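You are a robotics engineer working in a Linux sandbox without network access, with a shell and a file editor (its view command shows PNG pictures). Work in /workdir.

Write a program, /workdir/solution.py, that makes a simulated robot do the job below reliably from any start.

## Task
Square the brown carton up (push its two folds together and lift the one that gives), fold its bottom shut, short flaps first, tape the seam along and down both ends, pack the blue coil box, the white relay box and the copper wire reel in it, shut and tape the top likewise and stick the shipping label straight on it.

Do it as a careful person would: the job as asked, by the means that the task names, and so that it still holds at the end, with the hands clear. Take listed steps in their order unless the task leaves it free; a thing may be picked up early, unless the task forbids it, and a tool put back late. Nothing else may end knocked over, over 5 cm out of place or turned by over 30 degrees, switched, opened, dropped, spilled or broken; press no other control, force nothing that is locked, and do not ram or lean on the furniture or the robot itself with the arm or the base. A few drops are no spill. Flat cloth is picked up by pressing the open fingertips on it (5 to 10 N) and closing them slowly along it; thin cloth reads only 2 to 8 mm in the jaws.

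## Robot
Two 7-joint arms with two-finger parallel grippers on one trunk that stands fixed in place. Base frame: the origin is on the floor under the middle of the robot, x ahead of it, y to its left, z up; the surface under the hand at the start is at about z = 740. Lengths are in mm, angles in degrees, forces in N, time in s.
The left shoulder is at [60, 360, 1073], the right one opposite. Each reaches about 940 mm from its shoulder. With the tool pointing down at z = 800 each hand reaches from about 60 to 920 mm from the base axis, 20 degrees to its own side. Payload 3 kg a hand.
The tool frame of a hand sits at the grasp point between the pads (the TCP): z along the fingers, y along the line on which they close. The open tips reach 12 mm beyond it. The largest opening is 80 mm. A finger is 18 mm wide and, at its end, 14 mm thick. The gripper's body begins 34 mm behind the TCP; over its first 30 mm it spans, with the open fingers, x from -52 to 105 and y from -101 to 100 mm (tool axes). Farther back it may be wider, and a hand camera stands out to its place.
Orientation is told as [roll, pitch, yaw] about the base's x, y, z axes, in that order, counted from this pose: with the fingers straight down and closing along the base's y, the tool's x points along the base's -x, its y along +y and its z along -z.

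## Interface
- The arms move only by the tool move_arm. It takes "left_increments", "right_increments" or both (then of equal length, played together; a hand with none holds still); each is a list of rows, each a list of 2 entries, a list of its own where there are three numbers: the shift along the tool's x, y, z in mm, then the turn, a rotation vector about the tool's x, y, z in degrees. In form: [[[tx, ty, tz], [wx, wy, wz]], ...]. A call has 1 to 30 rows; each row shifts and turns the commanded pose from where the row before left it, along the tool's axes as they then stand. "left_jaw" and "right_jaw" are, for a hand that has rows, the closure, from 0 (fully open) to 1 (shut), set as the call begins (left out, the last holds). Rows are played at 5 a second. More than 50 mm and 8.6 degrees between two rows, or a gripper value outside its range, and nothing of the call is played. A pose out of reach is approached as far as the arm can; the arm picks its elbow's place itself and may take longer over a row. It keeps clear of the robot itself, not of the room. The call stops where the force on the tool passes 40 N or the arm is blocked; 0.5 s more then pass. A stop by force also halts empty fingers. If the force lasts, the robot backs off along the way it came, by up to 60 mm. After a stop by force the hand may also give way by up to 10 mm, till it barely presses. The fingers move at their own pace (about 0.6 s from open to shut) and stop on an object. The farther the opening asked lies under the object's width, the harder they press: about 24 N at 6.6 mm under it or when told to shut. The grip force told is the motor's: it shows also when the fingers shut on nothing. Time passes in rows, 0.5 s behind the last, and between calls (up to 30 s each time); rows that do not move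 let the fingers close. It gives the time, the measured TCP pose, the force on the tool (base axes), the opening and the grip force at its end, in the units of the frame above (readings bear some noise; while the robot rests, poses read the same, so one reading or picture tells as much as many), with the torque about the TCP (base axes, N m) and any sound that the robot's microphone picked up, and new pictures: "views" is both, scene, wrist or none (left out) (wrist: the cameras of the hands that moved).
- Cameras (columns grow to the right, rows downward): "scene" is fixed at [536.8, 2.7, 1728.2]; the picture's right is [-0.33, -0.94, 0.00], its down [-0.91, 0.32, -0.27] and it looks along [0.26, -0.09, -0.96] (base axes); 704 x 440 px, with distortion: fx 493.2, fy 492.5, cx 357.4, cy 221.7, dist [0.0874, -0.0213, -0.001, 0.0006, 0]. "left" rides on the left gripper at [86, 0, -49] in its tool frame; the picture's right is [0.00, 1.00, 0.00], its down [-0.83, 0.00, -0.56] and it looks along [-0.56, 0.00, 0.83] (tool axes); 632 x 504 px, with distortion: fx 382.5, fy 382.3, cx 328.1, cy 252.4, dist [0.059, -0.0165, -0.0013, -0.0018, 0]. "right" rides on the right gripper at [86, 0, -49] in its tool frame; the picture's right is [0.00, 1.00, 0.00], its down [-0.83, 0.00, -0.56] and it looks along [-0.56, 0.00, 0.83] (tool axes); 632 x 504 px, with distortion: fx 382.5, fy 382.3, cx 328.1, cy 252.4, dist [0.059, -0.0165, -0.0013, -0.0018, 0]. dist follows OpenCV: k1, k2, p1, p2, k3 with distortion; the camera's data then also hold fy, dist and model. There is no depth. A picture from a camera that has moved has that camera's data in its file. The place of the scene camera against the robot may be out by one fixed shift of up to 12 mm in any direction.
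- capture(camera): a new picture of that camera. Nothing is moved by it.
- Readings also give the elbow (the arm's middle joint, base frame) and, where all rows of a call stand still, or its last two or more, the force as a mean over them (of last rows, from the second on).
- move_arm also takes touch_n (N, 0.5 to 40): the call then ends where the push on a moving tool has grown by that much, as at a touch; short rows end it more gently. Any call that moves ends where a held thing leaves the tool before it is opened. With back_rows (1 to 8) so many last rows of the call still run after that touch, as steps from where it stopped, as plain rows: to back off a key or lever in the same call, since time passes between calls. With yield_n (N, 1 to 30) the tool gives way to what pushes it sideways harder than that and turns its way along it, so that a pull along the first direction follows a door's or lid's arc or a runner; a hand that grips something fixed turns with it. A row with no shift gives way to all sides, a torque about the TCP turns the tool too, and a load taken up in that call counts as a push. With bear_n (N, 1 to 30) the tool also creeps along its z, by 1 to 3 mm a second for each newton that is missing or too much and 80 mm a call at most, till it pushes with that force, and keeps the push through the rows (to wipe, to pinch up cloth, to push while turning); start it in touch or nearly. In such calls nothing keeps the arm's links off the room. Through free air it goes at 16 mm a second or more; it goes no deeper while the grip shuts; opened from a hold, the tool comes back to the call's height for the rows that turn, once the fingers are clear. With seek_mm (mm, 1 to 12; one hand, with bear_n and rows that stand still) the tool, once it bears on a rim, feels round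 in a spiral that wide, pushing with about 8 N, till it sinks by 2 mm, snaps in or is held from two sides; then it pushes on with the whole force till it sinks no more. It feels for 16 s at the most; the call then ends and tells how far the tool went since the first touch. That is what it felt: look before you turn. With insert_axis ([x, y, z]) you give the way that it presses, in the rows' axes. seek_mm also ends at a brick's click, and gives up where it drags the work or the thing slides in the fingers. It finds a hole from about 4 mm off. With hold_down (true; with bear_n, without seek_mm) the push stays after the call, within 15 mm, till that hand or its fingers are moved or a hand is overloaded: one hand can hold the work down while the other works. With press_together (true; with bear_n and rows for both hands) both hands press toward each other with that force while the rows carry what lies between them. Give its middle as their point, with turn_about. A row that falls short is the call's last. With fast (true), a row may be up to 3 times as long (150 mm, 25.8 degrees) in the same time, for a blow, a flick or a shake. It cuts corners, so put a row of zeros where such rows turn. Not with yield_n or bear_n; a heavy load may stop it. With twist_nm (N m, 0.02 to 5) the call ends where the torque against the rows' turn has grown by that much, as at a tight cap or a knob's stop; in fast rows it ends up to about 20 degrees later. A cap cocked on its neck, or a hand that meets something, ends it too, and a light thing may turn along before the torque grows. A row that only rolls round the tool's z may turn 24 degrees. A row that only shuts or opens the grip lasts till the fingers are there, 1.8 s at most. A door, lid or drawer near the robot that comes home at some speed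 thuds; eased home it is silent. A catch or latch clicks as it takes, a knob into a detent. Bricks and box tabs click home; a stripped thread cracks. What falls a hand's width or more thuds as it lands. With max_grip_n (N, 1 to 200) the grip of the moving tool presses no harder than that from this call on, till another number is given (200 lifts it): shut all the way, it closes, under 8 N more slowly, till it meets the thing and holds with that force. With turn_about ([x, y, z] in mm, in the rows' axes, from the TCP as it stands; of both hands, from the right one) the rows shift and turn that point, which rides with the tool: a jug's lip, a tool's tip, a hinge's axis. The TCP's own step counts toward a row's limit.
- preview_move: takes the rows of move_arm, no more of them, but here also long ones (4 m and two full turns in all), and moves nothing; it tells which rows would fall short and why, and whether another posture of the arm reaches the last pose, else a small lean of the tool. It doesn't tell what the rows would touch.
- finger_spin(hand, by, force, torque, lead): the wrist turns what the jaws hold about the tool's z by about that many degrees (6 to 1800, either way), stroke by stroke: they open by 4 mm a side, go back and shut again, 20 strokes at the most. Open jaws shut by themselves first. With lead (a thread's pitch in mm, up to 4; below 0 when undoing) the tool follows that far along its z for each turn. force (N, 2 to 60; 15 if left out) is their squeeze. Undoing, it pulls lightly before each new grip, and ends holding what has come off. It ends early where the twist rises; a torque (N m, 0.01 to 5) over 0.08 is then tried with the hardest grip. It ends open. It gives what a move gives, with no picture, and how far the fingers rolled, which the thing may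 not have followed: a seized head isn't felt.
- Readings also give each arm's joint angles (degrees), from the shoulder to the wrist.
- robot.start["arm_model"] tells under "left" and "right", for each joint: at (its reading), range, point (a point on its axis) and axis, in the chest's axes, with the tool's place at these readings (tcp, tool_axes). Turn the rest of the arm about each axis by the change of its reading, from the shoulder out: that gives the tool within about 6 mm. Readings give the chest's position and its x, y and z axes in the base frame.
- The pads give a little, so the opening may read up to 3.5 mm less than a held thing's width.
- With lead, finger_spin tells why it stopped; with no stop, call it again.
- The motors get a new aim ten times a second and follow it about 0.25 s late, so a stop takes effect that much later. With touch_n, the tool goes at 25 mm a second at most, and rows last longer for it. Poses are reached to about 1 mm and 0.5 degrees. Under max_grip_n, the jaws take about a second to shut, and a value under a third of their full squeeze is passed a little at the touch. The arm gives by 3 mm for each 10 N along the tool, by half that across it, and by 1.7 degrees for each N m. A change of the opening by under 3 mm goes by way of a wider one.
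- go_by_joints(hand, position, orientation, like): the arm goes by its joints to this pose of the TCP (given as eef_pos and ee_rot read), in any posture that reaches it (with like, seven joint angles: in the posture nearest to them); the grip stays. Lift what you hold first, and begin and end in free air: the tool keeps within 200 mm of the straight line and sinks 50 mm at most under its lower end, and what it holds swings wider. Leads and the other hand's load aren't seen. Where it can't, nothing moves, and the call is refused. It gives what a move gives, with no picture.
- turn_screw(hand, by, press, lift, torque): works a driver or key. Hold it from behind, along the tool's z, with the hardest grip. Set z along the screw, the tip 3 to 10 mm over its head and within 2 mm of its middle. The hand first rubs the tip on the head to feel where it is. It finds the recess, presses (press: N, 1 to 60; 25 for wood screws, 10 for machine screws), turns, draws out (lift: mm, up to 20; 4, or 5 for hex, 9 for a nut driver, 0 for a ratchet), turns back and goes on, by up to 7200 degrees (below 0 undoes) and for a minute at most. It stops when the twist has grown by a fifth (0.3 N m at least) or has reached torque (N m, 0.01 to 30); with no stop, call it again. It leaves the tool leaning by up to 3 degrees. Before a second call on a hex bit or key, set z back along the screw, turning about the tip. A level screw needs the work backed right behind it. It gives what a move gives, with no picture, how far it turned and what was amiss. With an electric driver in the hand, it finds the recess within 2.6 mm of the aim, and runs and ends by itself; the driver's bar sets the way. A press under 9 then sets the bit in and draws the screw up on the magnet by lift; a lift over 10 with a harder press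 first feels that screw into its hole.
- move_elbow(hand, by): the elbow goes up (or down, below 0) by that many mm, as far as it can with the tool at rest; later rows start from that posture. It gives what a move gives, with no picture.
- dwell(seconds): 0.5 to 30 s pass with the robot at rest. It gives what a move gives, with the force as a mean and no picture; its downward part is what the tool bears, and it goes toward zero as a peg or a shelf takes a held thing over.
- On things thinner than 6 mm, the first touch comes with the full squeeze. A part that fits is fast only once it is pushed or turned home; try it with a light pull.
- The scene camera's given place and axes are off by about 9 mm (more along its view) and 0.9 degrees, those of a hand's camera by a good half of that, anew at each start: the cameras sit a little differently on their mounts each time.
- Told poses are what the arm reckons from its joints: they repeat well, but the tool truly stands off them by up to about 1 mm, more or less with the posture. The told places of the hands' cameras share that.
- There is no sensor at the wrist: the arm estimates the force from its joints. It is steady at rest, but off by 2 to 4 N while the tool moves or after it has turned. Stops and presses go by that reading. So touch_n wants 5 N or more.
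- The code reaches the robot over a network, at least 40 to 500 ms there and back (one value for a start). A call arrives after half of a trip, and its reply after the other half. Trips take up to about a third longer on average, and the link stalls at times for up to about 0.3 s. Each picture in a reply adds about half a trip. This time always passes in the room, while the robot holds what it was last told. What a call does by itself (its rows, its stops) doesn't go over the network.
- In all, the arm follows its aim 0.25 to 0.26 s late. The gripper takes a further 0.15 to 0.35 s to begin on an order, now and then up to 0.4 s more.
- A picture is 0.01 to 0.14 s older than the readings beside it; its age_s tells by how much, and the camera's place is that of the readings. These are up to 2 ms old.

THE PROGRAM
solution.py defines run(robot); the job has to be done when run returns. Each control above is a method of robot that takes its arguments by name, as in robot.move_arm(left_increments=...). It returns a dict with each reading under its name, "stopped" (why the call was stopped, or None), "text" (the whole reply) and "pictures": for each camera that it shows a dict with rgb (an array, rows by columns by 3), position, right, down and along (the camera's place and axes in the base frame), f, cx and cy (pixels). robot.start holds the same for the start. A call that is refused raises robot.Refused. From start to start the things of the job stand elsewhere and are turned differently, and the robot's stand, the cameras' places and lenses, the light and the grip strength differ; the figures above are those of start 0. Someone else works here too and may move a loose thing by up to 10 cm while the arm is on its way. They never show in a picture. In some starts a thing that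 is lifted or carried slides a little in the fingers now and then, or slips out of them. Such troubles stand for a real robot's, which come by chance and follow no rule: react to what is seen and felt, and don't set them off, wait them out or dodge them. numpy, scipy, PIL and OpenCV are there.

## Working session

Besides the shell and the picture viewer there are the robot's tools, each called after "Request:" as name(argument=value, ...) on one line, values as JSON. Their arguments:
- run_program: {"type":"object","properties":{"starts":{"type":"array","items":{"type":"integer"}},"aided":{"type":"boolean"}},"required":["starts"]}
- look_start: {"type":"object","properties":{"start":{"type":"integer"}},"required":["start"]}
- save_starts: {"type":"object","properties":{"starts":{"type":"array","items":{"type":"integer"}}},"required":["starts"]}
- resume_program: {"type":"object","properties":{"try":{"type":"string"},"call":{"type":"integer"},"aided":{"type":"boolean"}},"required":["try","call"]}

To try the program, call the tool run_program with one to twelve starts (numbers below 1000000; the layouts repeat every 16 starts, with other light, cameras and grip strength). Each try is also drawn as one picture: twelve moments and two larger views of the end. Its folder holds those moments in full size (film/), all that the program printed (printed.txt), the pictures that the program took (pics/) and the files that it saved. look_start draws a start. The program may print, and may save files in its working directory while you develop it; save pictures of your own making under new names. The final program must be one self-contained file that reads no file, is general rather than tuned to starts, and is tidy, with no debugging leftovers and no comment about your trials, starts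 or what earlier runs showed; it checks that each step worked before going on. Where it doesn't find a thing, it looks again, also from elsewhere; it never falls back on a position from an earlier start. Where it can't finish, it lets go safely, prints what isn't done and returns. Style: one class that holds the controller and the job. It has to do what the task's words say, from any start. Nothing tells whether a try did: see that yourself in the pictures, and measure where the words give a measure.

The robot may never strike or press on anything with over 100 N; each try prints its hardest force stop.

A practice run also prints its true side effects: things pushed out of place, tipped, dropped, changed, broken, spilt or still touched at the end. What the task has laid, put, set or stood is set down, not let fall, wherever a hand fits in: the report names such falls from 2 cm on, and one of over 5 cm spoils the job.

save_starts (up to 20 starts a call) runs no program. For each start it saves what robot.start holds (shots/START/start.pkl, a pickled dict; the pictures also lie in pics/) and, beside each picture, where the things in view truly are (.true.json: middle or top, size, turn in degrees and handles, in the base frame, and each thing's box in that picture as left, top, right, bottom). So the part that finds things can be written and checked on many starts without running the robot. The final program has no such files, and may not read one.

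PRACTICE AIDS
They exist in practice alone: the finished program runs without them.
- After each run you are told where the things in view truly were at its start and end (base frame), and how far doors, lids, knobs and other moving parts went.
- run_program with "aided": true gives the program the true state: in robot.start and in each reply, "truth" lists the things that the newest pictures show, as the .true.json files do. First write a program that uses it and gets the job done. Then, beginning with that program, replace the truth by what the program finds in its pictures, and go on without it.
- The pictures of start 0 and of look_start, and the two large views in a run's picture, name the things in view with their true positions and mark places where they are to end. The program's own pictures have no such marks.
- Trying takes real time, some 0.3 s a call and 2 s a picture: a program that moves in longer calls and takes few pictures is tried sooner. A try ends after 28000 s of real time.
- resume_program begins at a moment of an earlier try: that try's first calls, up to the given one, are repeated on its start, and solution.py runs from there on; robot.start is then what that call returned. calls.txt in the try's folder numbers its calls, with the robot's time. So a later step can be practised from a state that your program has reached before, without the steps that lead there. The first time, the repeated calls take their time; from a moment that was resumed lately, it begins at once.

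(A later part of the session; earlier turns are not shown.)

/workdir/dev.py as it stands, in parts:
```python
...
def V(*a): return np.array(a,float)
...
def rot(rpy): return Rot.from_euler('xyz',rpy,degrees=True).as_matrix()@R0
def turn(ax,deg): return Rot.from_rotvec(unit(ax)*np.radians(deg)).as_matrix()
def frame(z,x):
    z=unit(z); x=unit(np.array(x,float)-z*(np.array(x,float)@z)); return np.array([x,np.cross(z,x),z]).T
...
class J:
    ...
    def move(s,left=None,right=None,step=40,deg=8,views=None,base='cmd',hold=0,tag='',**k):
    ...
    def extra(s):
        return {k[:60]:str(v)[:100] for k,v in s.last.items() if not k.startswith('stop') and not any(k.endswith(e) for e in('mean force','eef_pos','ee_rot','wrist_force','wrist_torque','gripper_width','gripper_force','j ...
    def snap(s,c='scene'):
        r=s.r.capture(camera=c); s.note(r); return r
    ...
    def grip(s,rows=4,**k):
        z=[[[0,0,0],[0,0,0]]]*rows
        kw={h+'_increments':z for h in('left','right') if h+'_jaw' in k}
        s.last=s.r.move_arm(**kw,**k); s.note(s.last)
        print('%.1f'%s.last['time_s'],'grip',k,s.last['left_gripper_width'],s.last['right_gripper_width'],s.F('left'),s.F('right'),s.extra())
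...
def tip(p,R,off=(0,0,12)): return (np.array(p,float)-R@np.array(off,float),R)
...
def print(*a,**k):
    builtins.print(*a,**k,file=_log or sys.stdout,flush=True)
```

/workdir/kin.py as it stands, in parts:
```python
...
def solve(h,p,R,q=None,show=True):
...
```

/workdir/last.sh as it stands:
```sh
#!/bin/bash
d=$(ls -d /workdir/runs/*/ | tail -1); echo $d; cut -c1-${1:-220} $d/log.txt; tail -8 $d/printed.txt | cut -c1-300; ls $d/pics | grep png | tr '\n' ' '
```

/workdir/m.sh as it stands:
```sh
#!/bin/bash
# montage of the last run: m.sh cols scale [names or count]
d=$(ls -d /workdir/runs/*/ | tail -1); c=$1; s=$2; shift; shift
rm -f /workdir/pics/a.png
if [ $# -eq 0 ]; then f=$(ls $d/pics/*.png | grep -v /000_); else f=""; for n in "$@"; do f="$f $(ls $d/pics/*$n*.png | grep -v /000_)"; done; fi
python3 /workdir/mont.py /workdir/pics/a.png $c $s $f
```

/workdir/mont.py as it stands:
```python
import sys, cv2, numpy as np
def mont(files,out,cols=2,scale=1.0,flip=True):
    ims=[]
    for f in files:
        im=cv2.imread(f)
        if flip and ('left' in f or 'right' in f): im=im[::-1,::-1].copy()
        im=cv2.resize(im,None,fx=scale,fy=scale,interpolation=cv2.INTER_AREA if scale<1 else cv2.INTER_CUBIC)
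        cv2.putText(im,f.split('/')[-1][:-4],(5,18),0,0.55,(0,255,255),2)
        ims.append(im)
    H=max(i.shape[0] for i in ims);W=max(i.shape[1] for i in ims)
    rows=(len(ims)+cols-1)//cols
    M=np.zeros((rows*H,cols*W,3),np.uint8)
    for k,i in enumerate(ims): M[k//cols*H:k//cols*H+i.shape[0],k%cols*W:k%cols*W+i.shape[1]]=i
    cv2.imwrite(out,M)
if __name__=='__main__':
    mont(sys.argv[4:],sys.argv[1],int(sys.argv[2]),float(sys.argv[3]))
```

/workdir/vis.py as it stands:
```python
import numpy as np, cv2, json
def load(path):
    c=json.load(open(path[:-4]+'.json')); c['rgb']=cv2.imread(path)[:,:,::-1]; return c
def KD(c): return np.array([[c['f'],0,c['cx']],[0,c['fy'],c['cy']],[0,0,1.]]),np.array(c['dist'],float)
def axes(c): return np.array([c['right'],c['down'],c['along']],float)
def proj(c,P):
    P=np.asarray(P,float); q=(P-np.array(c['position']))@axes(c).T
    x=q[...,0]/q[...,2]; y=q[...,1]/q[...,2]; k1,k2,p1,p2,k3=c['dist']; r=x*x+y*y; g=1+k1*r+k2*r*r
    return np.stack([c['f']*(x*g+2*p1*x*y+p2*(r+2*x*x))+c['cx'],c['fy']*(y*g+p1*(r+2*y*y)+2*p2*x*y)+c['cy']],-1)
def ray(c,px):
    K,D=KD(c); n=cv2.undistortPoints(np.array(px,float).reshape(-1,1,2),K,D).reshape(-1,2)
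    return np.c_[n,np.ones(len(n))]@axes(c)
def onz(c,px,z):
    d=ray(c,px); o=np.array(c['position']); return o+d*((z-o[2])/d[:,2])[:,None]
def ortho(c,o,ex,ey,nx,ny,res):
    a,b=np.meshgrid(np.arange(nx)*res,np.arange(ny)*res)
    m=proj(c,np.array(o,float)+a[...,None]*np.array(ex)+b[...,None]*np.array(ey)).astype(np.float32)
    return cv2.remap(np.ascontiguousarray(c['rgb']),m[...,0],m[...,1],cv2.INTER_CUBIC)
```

View /workdir/pics/a.png

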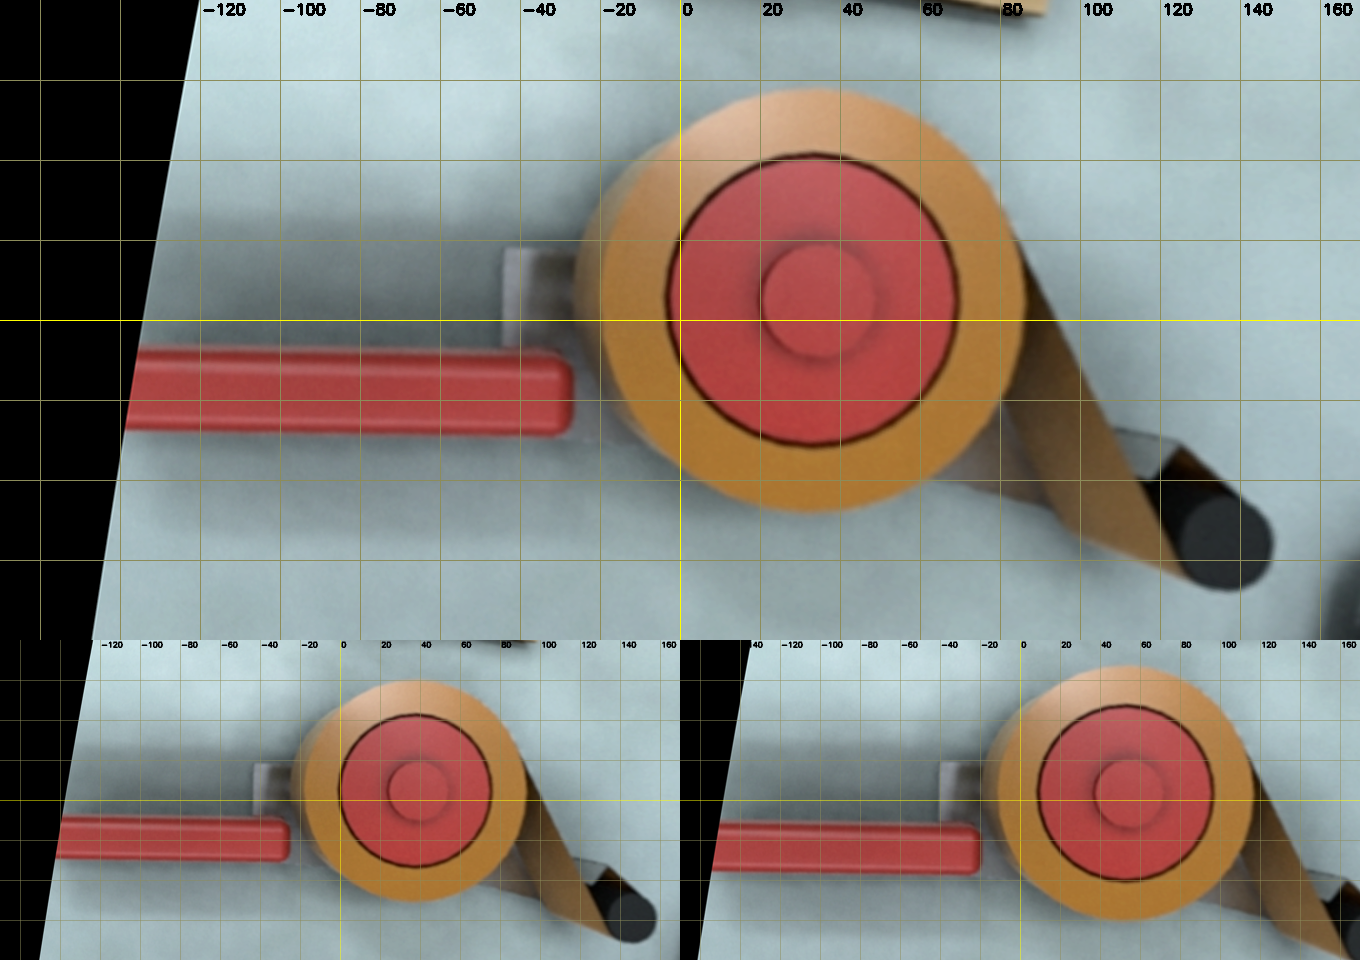

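```bash
cd /workdir
python3 - <<'E'
from kin import *; from dev import *
a=np.radians(13); u=V(np.cos(a),np.sin(a),0); w=np.cross(Z,u)
q,_,_=solve('right',[760,-470,900],rot([0,0,12]))
def gun(roller,g):
    g=np.radians(g); f=u*np.cos(g)-Z*np.sin(g); n=u*np.sin(g)+Z*np.cos(g)
    return roller-f*178+n*36,frame(w,-f)
p1,R1=gun(V(760,-190,850),45); R0_=rot([0,0,12]); rv=Rot.from_matrix(R0_.T@R1).as_rotvec(); print(np.degrees(np.linalg.norm(rv)))
for t in np.linspace(0,1,6): q,_,_=solve('right',V(760,-470,900)*(1-t)+p1*t,R0_@Rot.from_rotvec(rv*t).as_matrix(),q)
for r,g in (([760,-190,765],70),([620,-220,765],70),([620,-220,765],110),([620,-220,765],145),([800,-150,880],90),([800,-150,930],80),([560,-150,930],60),([550,-150,860],45)):
    q,_,_=solve('right',*gun(V(*r),g),q)
E
```

```text
r [ 760 -470  900] q [ -7.  39.  -2.  88.   1.  54. -22.] err 0.0 0.0 elbow [ 320. -396. 1268.] wrist [ 673. -455. 1107.]
98.06694814554234
r [ 760. -470.  900.] q [ -7.  39.  -2.  88.   1.  54. -22.] err 0.0 0.0 elbow [ 320. -396. 1268.] wrist [ 673. -455. 1107.]
r [ 740. -419.  920.] q [ -9.  40.   1.  81.  14.  72. -20.] err 0.0 0.0 elbow [ 323. -401. 1262.] wrist [ 691. -455. 1137.]
r [ 721. -367.  941.] q [-11.  42.   3.  77.  27.  85. -14.] err 0.0 0.0 elbow [ 327. -408. 1255.] wrist [ 700. -462. 1143.]
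r [ 701. -316.  961.] q [-13.  42.   5.  79.  41.  94.  -8.] err 0.0 0.0 elbow [ 327. -414. 1253.] wrist [ 696. -465. 1128.]
r [ 682. -264.  981.] q [-14.  41.   7.  86.  56.  98.  -3.] err 0.0 0.0 elbow [ 322. -415. 1260.] wrist [ 678. -456. 1099.]
r [ 662. -213. 1001.] q [-14.  38.   9.  96.  72. 100.   0.] err 0.0 0.0 elbow [ 315. -409. 1271.] wrist [ 648. -428. 1063.]
r [ 734. -196.  945.] q [-14.  57.  14.  74.  69.  97.  31.] err 0.0 0.0 elbow [ 364. -413. 1179.] wrist [ 714. -413. 1000.]
r [ 594. -226.  945.] q [-14.  35.   6. 110.  70.  99.  14.] err 0.0 0.0 elbow [ 304. -412. 1283.] wrist [ 592. -439. 1017.]
r [ 712. -199.  920.] q [-14.  56.  12.  79.  69.  97.  66.] err 0.0 0.0 elbow [ 362. -414. 1186.] wrist [ 697. -415.  981.]
r [ 782. -183.  838.] q [ -8.  93.  17.  25.  65. 101. 118.] err 0.9 0.1 elbow [ 372. -377.  979.] wrist [ 751. -402.  878.]
r [ 835. -142. 1058.] q [-5. 83. 28. 16. 60. 99. 83.] err 18.7 1.3 elbow [ 385. -348. 1042.] wrist [ 776. -366. 1066.]
r [ 804. -149. 1112.] q [ -2.  84.  20.   6.  70. 103.  81.] err 8.6 1.2 elbow [ 383. -342. 1026.] wrist [ 767. -368. 1103.]
r [ 504. -163. 1102.] q [164.  99.  74.   6. 128.  54. 119.] err 1324.8 167.3 elbow [-259. -351. 1001.] wrist [-620. -206.  952.]
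r [ 452. -173. 1011.] q [ 30.  99.  33.   6.  95. 149. 119.] err 251.8 106.6 elbow [ 299. -171.  955.] wrist [649.   5. 929.]
```

```bash
cd /workdir; cat > solution.py <<'E'
import sys; sys.path.insert(0,'/workdir')
from dev import *
from dev import print
def run(robot):
    j=J(robot)
    O=V(669,-51,740); a=np.radians(13)
    u=V(np.cos(a),np.sin(a),0); w=np.cross(Z,u)
    D=rot([0,0,0])
    j.move(right=([600,-450,1000],D),views='wrist')
    g=j.truth['red tape gun']; print(g); a=np.radians(g['yaw']); f=V(np.cos(a),np.sin(a),0); n=np.cross(Z,f)
    G=V(*g['handles'][0])+f*57
    Rg=frame(-Z,-f)
    j.move(right=[(G+Z*80,Rg)],right_jaw=.3,views='wrist')
    j.move(right=[(G,Rg)],step=20,hold=2)
    print(j.last['right_mean force'],j.last['right_wrist_torque'])
    j.grip(right_jaw=1,rows=6); print(j.last['right_gripper_force'])
    j.move(right=[(G+Z*30,Rg)],step=10,hold=3); print(j.last['right_mean force'],j.last['right_wrist_torque']); print([t for t in j.last['truth'] if 'gun' in t['name']])
    j.move(right=[(G+Z*150,Rg)],step=25,views='wrist'); print([t for t in j.last['truth'] if 'gun' in t['name']])
    def gun(roller,g):
        g=np.radians(g); f=u*np.cos(g)-Z*np.sin(g); n=u*np.sin(g)+Z*np.cos(g)
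        return roller-f*178+n*36,frame(w,-f)
    r0=O-w*150+u*80+Z*24.3
    j.move(right=gun(r0+Z*60,70),step=25,deg=6,left=None,hold=3); print(j.last['right_mean force'],j.last['right_wrist_torque']); j.q()
    RL=frame(turn(u,-20)@-Z,w)
    j.move(left=[tip(O+w*40+Z*100,frame(-Z,w)),tip(O+w*40+Z*20,frame(-Z,w))],left_jaw=.3)
    j.move(left=tip(O+w*40+Z*0,frame(-Z,w)),touch_n=6,step=3)
    j.move(left=(j.cmd['left'][0]-Z*6,j.cmd['left'][1]),views='both',hold=3)
    print([t for t in j.last['truth'] if 'gun' in t['name']])
    j.move(right=gun(r0+Z*8,70),step=15,hold=3)
    for dz in (4,0,-3,-6):
        j.move(right=gun(r0+Z*dz,70),step=15,hold=3); print(j.last['right_mean force'],j.last['right_wrist_torque'])
    for du in (10,20,40,80,120):
        j.move(right=gun(r0-Z*6-u*du,70),step=8,hold=3,views='scene' if du==120 else None); print(j.last['right_mean force'],j.last['right_wrist_torque'],[t for t in j.last['truth'] if 'gun' in t['name']])
    j.snap('left')
    print([t['name'] for t in j.last['truth']])
E
```

```text
(no output)
```

Request:
run_program(starts=[11], aided=true)

```text
start 11: the program crashed; ended at 13 s after 7 calls; force stops 0; side effects: none; picture: runs/008_start11/film.png
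truly, at the start (base frame, mm): brown carton middle [669.0, -51.0, 742.0], turned -77.0 degrees; blue coil box middle [650.0, 156.0, 758.0], turned 42.0 degrees; brown carton inside top [626.0, -61.0, 818.0], turned -77.0 degrees; white relay box middle [591.0, 306.0, 757.0], turned -117.0 degrees; copper wire reel middle [674.0, 356.0, 760.0], turned 20.0 degrees; shipping label middle [852.0, 178.0, 815.0], turned -92.0 degrees; brown carton left bottom flap middle [578.0, -36.0, 748.0], turned to 0.0 degrees (shut 90.0, open 0.0); brown carton front bottom flap middle [583.0, -71.0, 742.0], turned to 0.0 degrees (shut 90.0, open 0.0); brown carton back bottom flap middle [617.0, -217.0, 751.0], turned to 0.0 degrees (shut 90.0, open 0.0); brown carton left wall middle [661.0, -16.0, 748.0], turned to 2.0 degrees (shut 90.0, open 0.0); brown carton back wall middle [704.0, -196.0, 751.0], turned to 178.0 degrees (shut 90.0, open 0.0); masking tape middle [790.0, 405.0, 752.0], turned -90.0 degrees; brown carton left top flap middle [743.0, 3.0, 748.0], turned to 0.0 degrees (shut 90.0, open 0.0); brown carton front top flap middle [755.0, -30.0, 742.0], turned to 0.0 degrees (shut 90.0, open 0.0); brown carton back top flap middle [790.0, -176.0, 751.0], turned to 0.0 degrees (shut 90.0, open 0.0); label feeder middle [885.0, 176.0, 777.0], turned -92.0 degrees
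truly, at the end (base frame, mm): brown carton middle [669.0, -51.0, 742.0], turned -77.0 degrees; blue coil box middle [650.0, 156.0, 758.0], turned 42.0 degrees; brown carton inside top [626.0, -61.0, 818.0], turned -77.0 degrees; white relay box middle [591.0, 306.0, 757.0], turned -117.0 degrees; copper wire reel middle [674.0, 356.0, 760.0], turned 20.0 degrees; shipping label middle [852.0, 178.0, 815.0], turned -92.0 degrees; red tape gun middle [763.0, -530.0, 769.0], turned 19.0 degrees; marker pen middle [850.0, -700.0, 749.0], turned -10.0 degrees; brown carton right wall middle [712.0, -231.0, 744.0], turned to 2.0 degrees (shut 90.0, open 0.0); brown carton right top flap middle [795.0, -211.0, 744.0], turned to -0.0 degrees (shut 90.0, open 0.0); brown carton back wall middle [704.0, -196.0, 751.0], turned to 178.0 degrees (shut 90.0, open 0.0); brown carton back bottom flap middle [617.0, -217.0, 751.0], turned to 0.0 degrees (shut 90.0, open 0.0); parcel scale tare button middle [1005.0, -649.0, 759.0], slid to -0.0 (shut 0.0, open 2.0); brown carton back top flap middle [790.0, -176.0, 751.0], turned to 0.0 degrees (shut 90.0, open 0.0); masking tape middle [790.0, 405.0, 752.0], turned -90.0 degrees; parcel scale middle [1095.0, -600.0, 749.0], turned -94.0 degrees
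truly, parts that move: brown carton left bottom flap turns from 90 (shut) to 0 (open) degrees: 0 at the start, 0 to 0 on the way, 0 at the end; brown carton front bottom flap turns from 90 (shut) to 0 (open) degrees: 0 at the start, 0 to 0 on the way, 0 at the end; brown carton back bottom flap turns from 90 (shut) to 0 (open) degrees: 0 at the start, 0 to 0 on the way, 0 at the end; brown carton left wall turns from 90 (shut) to 0 (open) degrees: 2 at the start, 2 to 2 on the way, 2 at the end; brown carton back wall turns from 90 (shut) to 0 (open) degrees: 178 at the start, 178 to 178 on the way, 178 at the end; brown carton left top flap turns from 90 (shut) to 0 (open) degrees: 0 at the start, 0 to 0 on the way, 0 at the end; brown carton front top flap turns from 90 (shut) to 0 (open) degrees: 0 at the start, 0 to 0 on the way, 0 at the end; brown carton back top flap turns from 90 (shut) to 0 (open) degrees: 0 at the start, 0 to 0 on the way, 0 at the end
Traceback (most recent call last):
  File "solution.py", line 23, in run
    j.move(right=gun(r0+Z*60,70),step=25,deg=6,left=None,hold=3); print(j.last['right_mean force'],j.last['right_wrist_torque']); j.q()
                                                                        ~~~~~~^^^^^^^^^^^^^^^^^^^^
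KeyError: 'right_mean force'
```

```bash
cd /workdir; ./last.sh 250 | sed "s/'name': 'red tape gun', //; s/'size': [^]]*], //"; ./m.sh 2 0.9 left scene
```

```text
/workdir/runs/008_start11/
2.4  r at [ 599.3 -450.4 1000.1] err [-0.7 -0.4  0.1] 0.2 F [-1.4  2.  -0.9] w 80.0  
{'centre': [796.0, -449.0, 769.0], 'yaw': 12.0, 'tilt': 0, 'foot_top_z': [740.0, 798.0], 'handles': [[708.0, -485.0, 769.0]]}
4.3  r at [ 763.4 -473.8  850. ] err [-0.4 -0.7  1. ] 0.3 F [-2.3  1.3  1. ] w 55.9  
6.1  r at [ 763.  -473.5  769.5] err [-0.8 -0.4  0.5] 0.2 F [-1.3  0.   0.2] w 55.9  
[-1.14, 0.18, -0.03] [0.09, -0.12, -0.02]
8.3 grip {'right_jaw': 1} 80.0 22.1 [-2.9  1.9  1. ] [-0.9  0.3  1.6] 
24.8
10.1  r at [ 762.9 -473.3  798.2] err [-0.9 -0.2 -0.8] 0.2 F [-1.4  0.7 -4.7] w 21.9  
[-1.16, 0.84, -5.17] [-0.15, 0.23, -0.09]
[{'centre': [796.0, -449.0, 798.0], 'yaw': 12.0, 'tilt': 0, 'foot_top_z': [769.0, 827.0], 'handles': [[708.0, -485.0, 798.0]]}]
11.8  r at [ 763.2 -473.   918.5] err [-0.6  0.1 -0.5] 0.4 F [-1.7  0.5 -1.5] w 0.0  
[{'centre': [763.0, -530.0, 769.0], 'yaw': 19.0, 'tilt': 0, 'foot_top_z': [740.0, 798.0], 'handles': [[681.0, -577.0, 769.0]]}]
12.7  r at [ 763.2 -472.2  918.9] err [   8.9 -287.   -85. ] 108.6 F [-0.4  0.9 -0.9] w 0.0 stopped in row 1 (right hand): the held thing left the tool; the commanded pose is now the measured one 
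  File "<frozen runpy>", line 203, in _run_module_as_main
  File "<frozen runpy>", line 88, in _run_code
  File "solution.py", line 23, in run
    j.move(right=gun(r0+Z*60,70),step=25,deg=6,left=None,hold=3); print(j.last['right_mean force'],j.last['right_wrist_torque']); j.q()
                                                                        ~~~~~~^^^^^^^^^^^^^^^^^^^^
KeyError: 'right_mean force'
000_left.png 000_right.png 000_scene.png 001_right.png 002_right.png 007_right.png Traceback (most recent call last):
  File "/workdir/mont.py", line 16, in <module>
    mont(sys.argv[4:],sys.argv[1],int(sys.argv[2]),float(sys.argv[3]))
    ~~~~^^^^^^^^^^^^^^^^^^^^^^^^^^^^^^^^^^^^^^^^^^^^^^^^^^^^^^^^^^^^^^
  File "/workdir/mont.py", line 10, in mont
    H=max(i.shape[0] for i in ims);W=max(i.shape[1] for i in ims)
ValueError: max() iterable argument is empty
```

View /workdir/pics/a.png

```text
The path /workdir/pics/a.png does not exist. Please provide a valid path.
```

```bash
cd /workdir; R=runs/008_start11; cat $R/calls.txt | tr '\n' ';'; ls $R/film | tr '\n' ' '; python3 mont.py pics/a.png 3 0.7 $R/pics/002_right.png $R/pics/007_right.png $(ls $R/film/* | tail -4)
```

```text
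1 2.4 s move_arm;2 4.3 s move_arm;3 6.1 s move_arm;4 8.3 s move_arm;5 10.1 s move_arm;6 11.8 s move_arm;7 12.7 s move_arm;00_0s.png 01_0s.png 02_6s.png 03_6s.png 04_6s.png 05_6s.png 06_12s.png 07_12s.png 08_12s.png 09_12s.png 10_13s.png 11_13s.png 
```

View /workdir/pics/a.png

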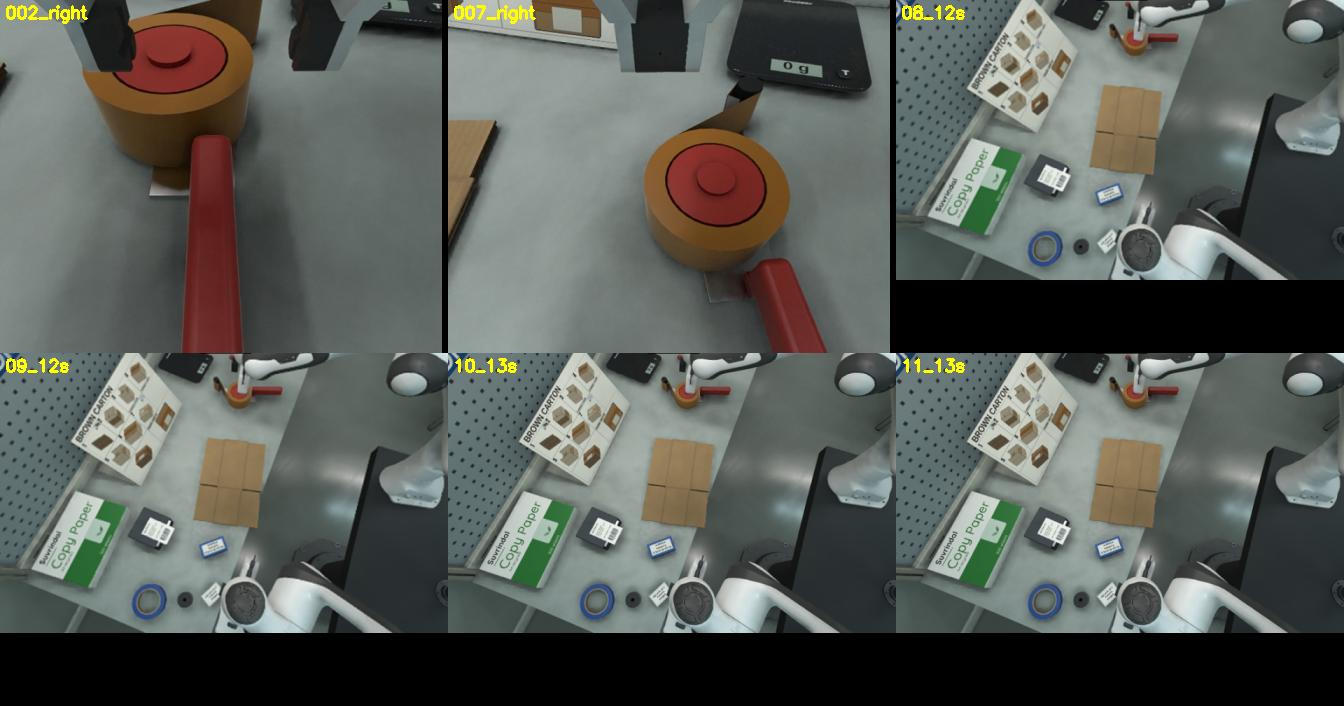

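```bash
cd /workdir; sed -i "s/j.move(right=(\[600,-450,1000\],D),views='wrist')/j.snap('right')/" solution.py; sed -i "s/j.last\['right_mean force'\]/j.last.get('right_mean force')/g" solution.py
```

```text
(no output)
```

Request:
resume_program(try="008_start11", call=7, aided=true)

```text
start 11: the program ran to its end; ended at 50 s after 21 calls; force stops 0; side effects: sp carton left is still touched; picture: runs/009_start11/film.png
truly, at the start (base frame, mm): brown carton middle [669.0, -51.0, 742.0], turned -77.0 degrees; blue coil box middle [650.0, 156.0, 758.0], turned 42.0 degrees; brown carton inside top [626.0, -61.0, 818.0], turned -77.0 degrees; white relay box middle [591.0, 306.0, 757.0], turned -117.0 degrees; copper wire reel middle [674.0, 356.0, 760.0], turned 20.0 degrees; shipping label middle [852.0, 178.0, 815.0], turned -92.0 degrees; brown carton left bottom flap middle [578.0, -36.0, 748.0], turned to 0.0 degrees (shut 90.0, open 0.0); brown carton front bottom flap middle [583.0, -71.0, 742.0], turned to 0.0 degrees (shut 90.0, open 0.0); brown carton back bottom flap middle [617.0, -217.0, 751.0], turned to 0.0 degrees (shut 90.0, open 0.0); brown carton left wall middle [661.0, -16.0, 748.0], turned to 2.0 degrees (shut 90.0, open 0.0); brown carton back wall middle [704.0, -196.0, 751.0], turned to 178.0 degrees (shut 90.0, open 0.0); masking tape middle [790.0, 405.0, 752.0], turned -90.0 degrees; brown carton left top flap middle [743.0, 3.0, 748.0], turned to 0.0 degrees (shut 90.0, open 0.0); brown carton front top flap middle [755.0, -30.0, 742.0], turned to 0.0 degrees (shut 90.0, open 0.0); brown carton back top flap middle [790.0, -176.0, 751.0], turned to 0.0 degrees (shut 90.0, open 0.0); label feeder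 middle [885.0, 176.0, 777.0], turned -92.0 degrees
truly, at the end (base frame, mm): brown carton middle [669.0, -51.0, 742.0], turned -77.0 degrees; blue coil box middle [650.0, 156.0, 758.0], turned 42.0 degrees; brown carton inside top [626.0, -61.0, 818.0], turned -77.0 degrees; white relay box middle [591.0, 306.0, 757.0], turned -117.0 degrees; copper wire reel middle [674.0, 356.0, 760.0], turned 20.0 degrees; shipping label middle [852.0, 178.0, 815.0], turned -92.0 degrees; brown carton left wall middle [661.0, -17.0, 748.0], turned to 2.0 degrees (shut 90.0, open 0.0); brown carton left top flap middle [744.0, 3.0, 748.0], turned to 0.0 degrees (shut 90.0, open 0.0); brown carton left bottom flap middle [579.0, -36.0, 748.0], turned to 0.0 degrees (shut 90.0, open 0.0); brown carton front top flap middle [756.0, -30.0, 742.0], turned to 0.0 degrees (shut 90.0, open 0.0); brown carton front bottom flap middle [583.0, -72.0, 742.0], turned to 0.0 degrees (shut 90.0, open 0.0); brown carton back bottom flap middle [618.0, -217.0, 751.0], turned to 0.0 degrees (shut 90.0, open 0.0); brown carton back wall middle [704.0, -197.0, 751.0], turned to 178.0 degrees (shut 90.0, open 0.0); brown carton back top flap middle [791.0, -176.0, 751.0], turned to 0.0 degrees (shut 90.0, open 0.0); label feeder middle [885.0, 176.0, 777.0], turned -92.0 degrees; red tape gun middle [761.0, -535.0, 769.0], turned 20.0 degrees
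truly, parts that move: brown carton left bottom flap turns from 90 (shut) to 0 (open) degrees: 0 at the start, 0 to 0 on the way, 0 at the end; brown carton front bottom flap turns from 90 (shut) to 0 (open) degrees: 0 at the start, 0 to 0 on the way, 0 at the end; brown carton back bottom flap turns from 90 (shut) to 0 (open) degrees: 0 at the start, 0 to 0 on the way, 0 at the end; brown carton left wall turns from 90 (shut) to 0 (open) degrees: 2 at the start, 2 to 2 on the way, 2 at the end; brown carton back wall turns from 90 (shut) to 0 (open) degrees: 178 at the start, 178 to 178 on the way, 178 at the end; brown carton left top flap turns from 90 (shut) to 0 (open) degrees: 0 at the start, 0 to 0 on the way, 0 at the end; brown carton front top flap turns from 90 (shut) to 0 (open) degrees: 0 at the start, 0 to 0 on the way, 0 at the end; brown carton back top flap turns from 90 (shut) to 0 (open) degrees: 0 at the start, 0 to 0 on the way, 0 at the end
```

```bash
cd /workdir; ./last.sh 250 | sed "s/'name': 'red tape gun', //; s/'size': [^]]*], //; s/'foot_top_z': [^]]*], //"; ./m.sh 2 0.9 left scene
```

```text
/workdir/runs/009_start11/
{'centre': [763.0, -530.0, 769.0], 'yaw': 19.0, 'tilt': 0, 'handles': [[681.0, -577.0, 769.0]]}
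14.0  r at [ 735.1 -558.8  849.6] err [ 0.2 -0.4  0.6] 0.4 F [-1.7  1.4  0.7] w 56.1  
15.9  r at [ 735.8 -559.3  769. ] err [ 0.9 -0.9  0. ] 0.4 F [-1.   1.7 -0.2] w 56.1  
[-0.96, 1.19, 0.0] [-0.03, -0.03, -0.05]
18.3 grip {'right_jaw': 1} 80.0 22.1 [-1.2  0.9  0. ] [-1.6  2.1  0.9] 
25.0
20.1  r at [ 735.  -559.2  799.4] err [ 0.1 -0.8  0.4] 0.6 F [-1.2  0.4  0.2] w 0.0  
[-1.19, 0.45, 0.1] [-0.08, -0.19, 0.07]
[{'centre': [761.0, -535.0, 769.0], 'yaw': 20.0, 'tilt': 0, 'handles': [[678.0, -583.0, 769.0]]}]
20.9  r at [ 734.9 -559.1  799.8] err [   0.    -0.7 -119.2] 0.6 F [-1.4  0.5  0.2] w 0.0 stopped in row 1 (right hand): the held thing left the tool; the commanded pose is now the measured one 
[{'centre': [761.0, -535.0, 769.0], 'yaw': 20.0, 'tilt': 0, 'handles': [[678.0, -583.0, 769.0]]}]
26.0  r at [ 754.5 -185.3 1003. ] err [ 0.2 -0.1 -0.9] 0.2 F [-0.3  0.9  0.9] w 0.0  
[-0.26, 0.8, 0.64] [-0.11, -0.25, -0.28]
    q [6.1, -7.7, 4.9, 141.3, 0.9, 46.3, 10.3] [-17.4, 55.9, 22.4, 69.9, 65.3, 94.5, 38.2]
29.0  l at [660.2 -12.3 772.8] err [ 0.2 -0.3  0.8] 0.3 F [ 0.5 -1.6 -0.3] w 55.9  
30.8  l at [660.1 -12.3 762.6] err [ 0.1 -0.3 10.6] 0.2 F [1.8 1.3 1.5] w 56.1 stopped in row 6 (left hand): the force on the tool changed by as much as was asked; the commanded pose now li 
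32.2  l at [660.6 -12.6 762.3] err [ 0.5 -0.3  5.7] 0.3 F [ 0.3  2.2 10.2] w 55.9  
[]
34.3  r at [ 754.4 -185.7  951.3] err [ 0.1 -0.5 -0.6] 0.2 F [-2.   0.7 -0.1] w 0.0  
35.7  r at [ 754.2 -185.7  947.4] err [-0.1 -0.5 -0.5] 0.2 F [-1.4  0.9  0.8] w 0.0  
[-1.6, 0.77, 0.61] [-0.11, -0.34, -0.29]
37.1  r at [ 754.7 -185.7  943.3] err [ 0.4 -0.5 -0.6] 0.2 F [-0.5  1.1 -0.4] w 0.0  
[-0.68, 1.21, -0.41] [0.05, -0.2, -0.11]
38.5  r at [ 754.5 -185.7  940.7] err [ 0.2 -0.5 -0.2] 0.2 F [-1.5  1.   0.3] w 0.0  
[-1.34, 0.95, 0.28] [-0.05, -0.22, -0.22]
40.0  r at [ 754.4 -185.6  937.8] err [ 0.1 -0.4 -0.1] 0.2 F [-1.9  0.9  1. ] w 0.0  
[-1.75, 1.04, 1.4] [-0.13, -0.22, -0.18]
41.6  r at [ 744.8 -188.   937.4] err [ 0.2 -0.5 -0.5] 0.2 F [0.  1.2 1.2] w 0.0  
[-0.12, 1.21, 1.09] [-0.01, -0.35, -0.06] [{'centre': [761.0, -535.0, 769.0], 'yaw': 20.0, 'tilt': 0, 'handles': [[678.0, -583.0, 769.0]]}]
43.2  r at [ 734.9 -190.   937.7] err [ 0.1 -0.3 -0.2] 0.2 F [-0.9  1.2  1. ] w 0.0  
[-0.81, 0.97, 0.95] [-0.12, -0.27, -0.31] [{'centre': [761.0, -535.0, 769.0], 'yaw': 20.0, 'tilt': 0, 'handles': [[678.0, -583.0, 769.0]]}]
45.0  r at [ 716.  -194.6  937.2] err [ 0.6 -0.4 -0.7] 0.2 F [-0.5  1.   0.5] w 0.0  
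[-0.17, 1.13, 0.58] [0.04, -0.22, -0.12] [{'centre': [761.0, -535.0, 769.0], 'yaw': 20.0, 'tilt': 0, 'handles': [[678.0, -583.0, 769.0]]}]
47.2  r at [ 676.3 -203.6  937.6] err [-0.1 -0.4 -0.3] 0.2 F [-0.7  0.1  0.5] w 0.0  
[-0.96, 0.27, 0.66] [0.1, -0.28, -0.41] [{'centre': [761.0, -535.0, 769.0], 'yaw': 20.0, 'tilt': 0, 'handles': [[678.0, -583.0, 769.0]]}]
49.5  r at [ 637.8 -212.3  936.7] err [ 0.4 -0.1 -1.2] 0.2 F [ 0.3 -0.1  0.7] w 0.0  
[0.22, -0.1, -0.43] [-0.16, -0.29, -0.1] [{'centre': [761.0, -535.0, 769.0], 'yaw': 20.0, 'tilt': 0, 'handles': [[678.0, -583.0, 769.0]]}]
['brown carton', 'blue coil box', 'brown carton inside', 'white relay box', 'copper wire reel', 'shipping label', 'brown carton left wall', 'brown carton left top flap', 'brown carton left bottom flap', 'brown carton front top flap', 'brown carton fr
011_right.png 012_right.png 017_right.png 022_left.png 022_scene.png 034_scene.png 035_left.png 
```

View /workdir/pics/a.png

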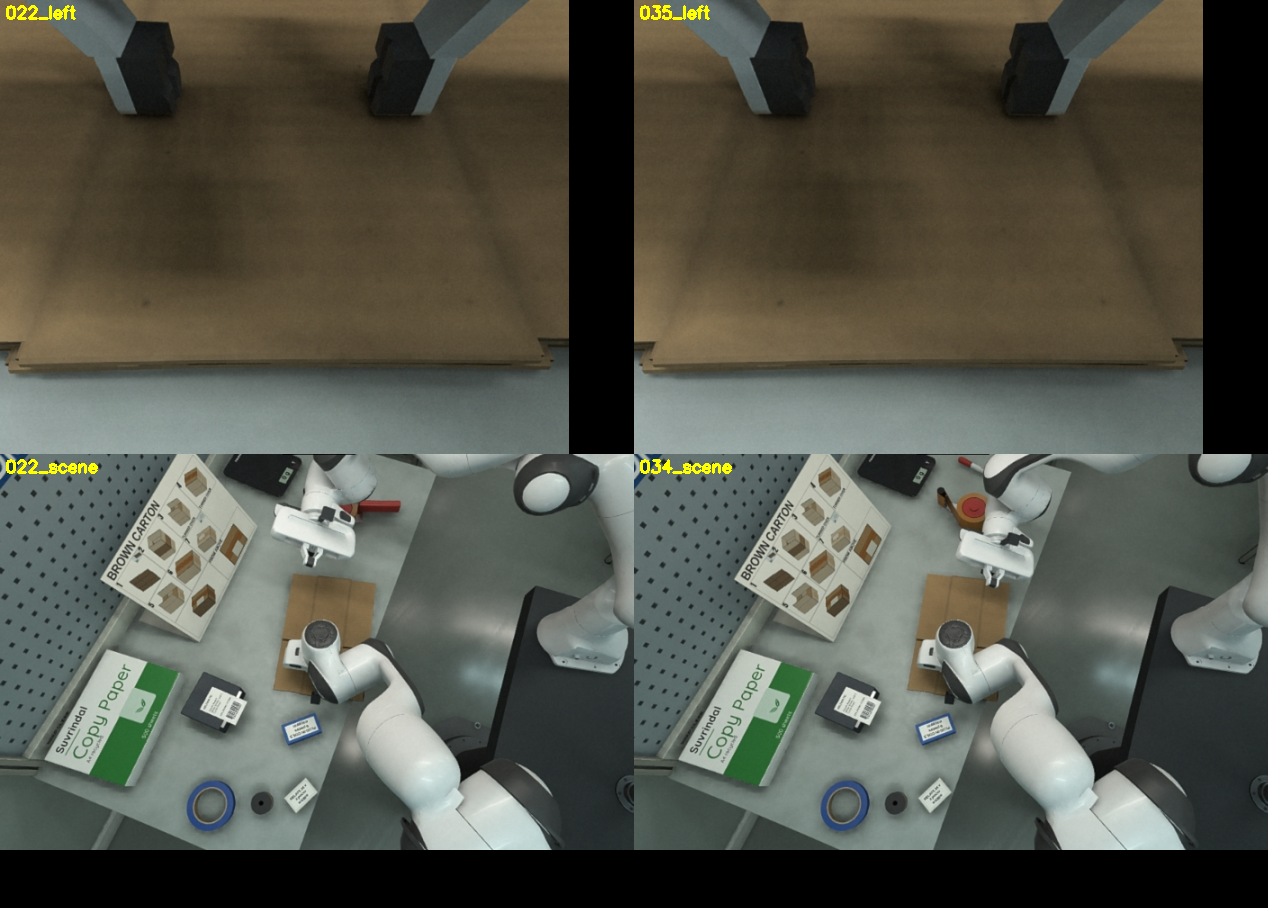

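```bash
cd /workdir; cat > solution.py <<'E'
import sys; sys.path.insert(0,'/workdir')
from dev import *
import dev
from dev import print
def run(robot):
    j=J(robot)
    D=rot([0,0,0])
    j.move(right=([600,-480,1000],D),views='wrist')
    def st(n):
        g=[t for t in j.last['truth'] if 'gun' in t['name']][0]
        print('>>',n,g['centre'],g['yaw'],g['tilt'],'w',j.last['right_gripper_width'],j.last['right_gripper_force'],j.last.get('right_mean force'),j.last['right_wrist_torque'],j.last['stopped'],j.extra())
    for k in range(4):
        g=j.truth['red tape gun']; a=np.radians(g['yaw']); f=V(np.cos(a),np.sin(a),0); n=np.cross(Z,f)
        G=V(*g['handles'][0])+f*57-Z*(3 if k%2 else 0)
        Rg=frame(-Z,-f)
        j.move(right=[(G+Z*60,Rg),(G,Rg)],right_jaw=.3,step=20,hold=2); st('open')
        j.grip(right_jaw=1,rows=5); st('grip')
        for dz,sp in ((15,5),(30,10),(150,25),(30,25),(0,10)):
            j.move(right=[(G+Z*dz,Rg)],step=sp,hold=2); st(dz)
            if j.last['right_gripper_width']<10: break
        j.grip(right_jaw=.3); j.move(right=[(G+Z*80,Rg)])
E
```

```text
(no output)
```

Request:
run_program(starts=[0,11], aided=true)

```text
start 0: the program ran to its end; ended at 77 s after 37 calls; force stops 0; side effects: none; picture: runs/010_start0/film.png
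truly, at the start (base frame, mm): brown carton middle [740.0, -120.0, 742.0], turned -90.0 degrees; blue coil box middle [613.0, 32.0, 758.0], turned -2.0 degrees; brown carton inside top [695.0, -120.0, 818.0], turned -90.0 degrees; white relay box middle [879.0, 40.0, 757.0], turned -95.0 degrees; copper wire reel middle [665.0, 240.0, 760.0], turned -168.0 degrees; shipping label middle [843.0, 185.0, 815.0], turned -90.0 degrees; brown carton back bottom flap middle [651.0, -270.0, 751.0], turned to 0.0 degrees (shut 90.0, open 0.0); brown carton back wall middle [740.0, -270.0, 751.0], turned to 178.0 degrees (shut 90.0, open 0.0); brown carton front bottom flap middle [651.0, -120.0, 742.0], turned to 0.0 degrees (shut 90.0, open 0.0); brown carton back top flap middle [829.0, -270.0, 751.0], turned to 0.0 degrees (shut 90.0, open 0.0); brown carton left bottom flap middle [655.0, -85.0, 748.0], turned to 0.0 degrees (shut 90.0, open 0.0); red tape gun middle [764.0, -491.0, 769.0], turned 10.0 degrees; brown carton left wall middle [740.0, -85.0, 748.0], turned to 2.0 degrees (shut 90.0, open 0.0); brown carton front top flap middle [829.0, -120.0, 742.0], turned to 0.0 degrees (shut 90.0, open 0.0); brown carton left top flap middle [825.0, -85.0, 748.0], turned to 0.0 degrees (shut 90.0, open 0.0)
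truly, at the end (base frame, mm): brown carton middle [740.0, -120.0, 742.0], turned -90.0 degrees; blue coil box middle [613.0, 32.0, 758.0], turned -2.0 degrees; brown carton inside top [695.0, -120.0, 818.0], turned -90.0 degrees; white relay box middle [879.0, 40.0, 757.0], turned -95.0 degrees; copper wire reel middle [665.0, 240.0, 760.0], turned -168.0 degrees; shipping label middle [843.0, 185.0, 815.0], turned -90.0 degrees; red tape gun middle [769.0, -491.0, 769.0], turned 10.0 degrees; brown carton right wall middle [740.0, -305.0, 744.0], turned to 2.0 degrees (shut 90.0, open 0.0); marker pen middle [850.0, -700.0, 749.0], turned -10.0 degrees; brown carton right top flap middle [825.0, -305.0, 744.0], turned to -0.0 degrees (shut 90.0, open 0.0); brown carton back wall middle [740.0, -270.0, 751.0], turned to 178.0 degrees (shut 90.0, open 0.0); brown carton back bottom flap middle [651.0, -270.0, 751.0], turned to 0.0 degrees (shut 90.0, open 0.0); brown carton back top flap middle [829.0, -270.0, 751.0], turned to 0.0 degrees (shut 90.0, open 0.0); parcel scale tare button middle [1005.0, -649.0, 759.0], slid to -0.0 (shut 0.0, open 2.0); parcel scale middle [1095.0, -600.0, 749.0], turned -94.0 degrees; brown carton front bottom flap middle [651.0, -120.0, 742.0], turned to 0.0 degrees (shut 90.0, open 0.0)
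truly, parts that move: brown carton back bottom flap turns from 90 (shut) to 0 (open) degrees: 0 at the start, 0 to 0 on the way, 0 at the end; brown carton back wall turns from 90 (shut) to 0 (open) degrees: 178 at the start, 178 to 178 on the way, 178 at the end; brown carton front bottom flap turns from 90 (shut) to 0 (open) degrees: 0 at the start, 0 to 0 on the way, 0 at the end; brown carton back top flap turns from 90 (shut) to 0 (open) degrees: 0 at the start, 0 to 0 on the way, 0 at the end; brown carton left bottom flap turns from 90 (shut) to 0 (open) degrees: 0 at the start, 0 to 0 on the way, 0 at the end; brown carton left wall turns from 90 (shut) to 0 (open) degrees: 2 at the start, 2 to 2 on the way, 2 at the end; brown carton front top flap turns from 90 (shut) to 0 (open) degrees: 0 at the start, 0 to 0 on the way, 0 at the end; brown carton left top flap turns from 90 (shut) to 0 (open) degrees: 0 at the start, 0 to 0 on the way, 0 at the end

start 11: the program ran to its end; ended at 68 s after 37 calls; force stops 0; side effects: none; picture: runs/010_start11/film.png
truly, at the start (base frame, mm): brown carton middle [669.0, -51.0, 742.0], turned -77.0 degrees; blue coil box middle [650.0, 156.0, 758.0], turned 42.0 degrees; brown carton inside top [626.0, -61.0, 818.0], turned -77.0 degrees; white relay box middle [591.0, 306.0, 757.0], turned -117.0 degrees; copper wire reel middle [674.0, 356.0, 760.0], turned 20.0 degrees; shipping label middle [852.0, 178.0, 815.0], turned -92.0 degrees; brown carton left bottom flap middle [578.0, -36.0, 748.0], turned to 0.0 degrees (shut 90.0, open 0.0); brown carton front bottom flap middle [583.0, -71.0, 742.0], turned to 0.0 degrees (shut 90.0, open 0.0); brown carton back bottom flap middle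 [617.0, -217.0, 751.0], turned to 0.0 degrees (shut 90.0, open 0.0); brown carton left wall middle [661.0, -16.0, 748.0], turned to 2.0 degrees (shut 90.0, open 0.0); brown carton back wall middle [704.0, -196.0, 751.0], turned to 178.0 degrees (shut 90.0, open 0.0); masking tape middle [790.0, 405.0, 752.0], turned -90.0 degrees; brown carton left top flap middle [743.0, 3.0, 748.0], turned to 0.0 degrees (shut 90.0, open 0.0); brown carton front top flap middle [755.0, -30.0, 742.0], turned to 0.0 degrees (shut 90.0, open 0.0); brown carton back top flap middle [790.0, -176.0, 751.0], turned to 0.0 degrees (shut 90.0, open 0.0); label feeder middle [885.0, 176.0, 777.0], turned -92.0 degrees
truly, at the end (base frame, mm): brown carton middle [669.0, -51.0, 742.0], turned -77.0 degrees; blue coil box middle [650.0, 156.0, 758.0], turned 42.0 degrees; brown carton inside top [626.0, -61.0, 818.0], turned -77.0 degrees; white relay box middle [591.0, 306.0, 757.0], turned -117.0 degrees; copper wire reel middle [674.0, 356.0, 760.0], turned 20.0 degrees; shipping label middle [852.0, 178.0, 815.0], turned -92.0 degrees; red tape gun middle [798.0, -450.0, 769.0], turned 12.0 degrees; marker pen middle [850.0, -700.0, 749.0], turned -10.0 degrees; brown carton right top flap middle [795.0, -211.0, 744.0], turned to -0.0 degrees (shut 90.0, open 0.0); brown carton back wall middle [704.0, -196.0, 751.0], turned to 178.0 degrees (shut 90.0, open 0.0); parcel scale tare button middle [1005.0, -649.0, 759.0], slid to -0.0 (shut 0.0, open 2.0); brown carton back bottom flap middle [617.0, -217.0, 751.0], turned to 0.0 degrees (shut 90.0, open 0.0); brown carton back top flap middle [790.0, -176.0, 751.0], turned to 0.0 degrees (shut 90.0, open 0.0); parcel scale middle [1095.0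, -600.0, 749.0], turned -94.0 degrees; masking tape middle [790.0, 405.0, 752.0], turned -90.0 degrees; brown carton left bottom flap middle [578.0, -36.0, 748.0], turned to 0.0 degrees (shut 90.0, open 0.0)
truly, parts that move: brown carton left bottom flap turns from 90 (shut) to 0 (open) degrees: 0 at the start, 0 to 0 on the way, 0 at the end; brown carton front bottom flap turns from 90 (shut) to 0 (open) degrees: 0 at the start, 0 to 0 on the way, 0 at the end; brown carton back bottom flap turns from 90 (shut) to 0 (open) degrees: 0 at the start, 0 to 0 on the way, 0 at the end; brown carton left wall turns from 90 (shut) to 0 (open) degrees: 2 at the start, 2 to 2 on the way, 2 at the end; brown carton back wall turns from 90 (shut) to 0 (open) degrees: 178 at the start, 178 to 178 on the way, 178 at the end; brown carton left top flap turns from 90 (shut) to 0 (open) degrees: 0 at the start, 0 to 0 on the way, 0 at the end; brown carton front top flap turns from 90 (shut) to 0 (open) degrees: 0 at the start, 0 to 0 on the way, 0 at the end; brown carton back top flap turns from 90 (shut) to 0 (open) degrees: 0 at the start, 0 to 0 on the way, 0 at the end
```

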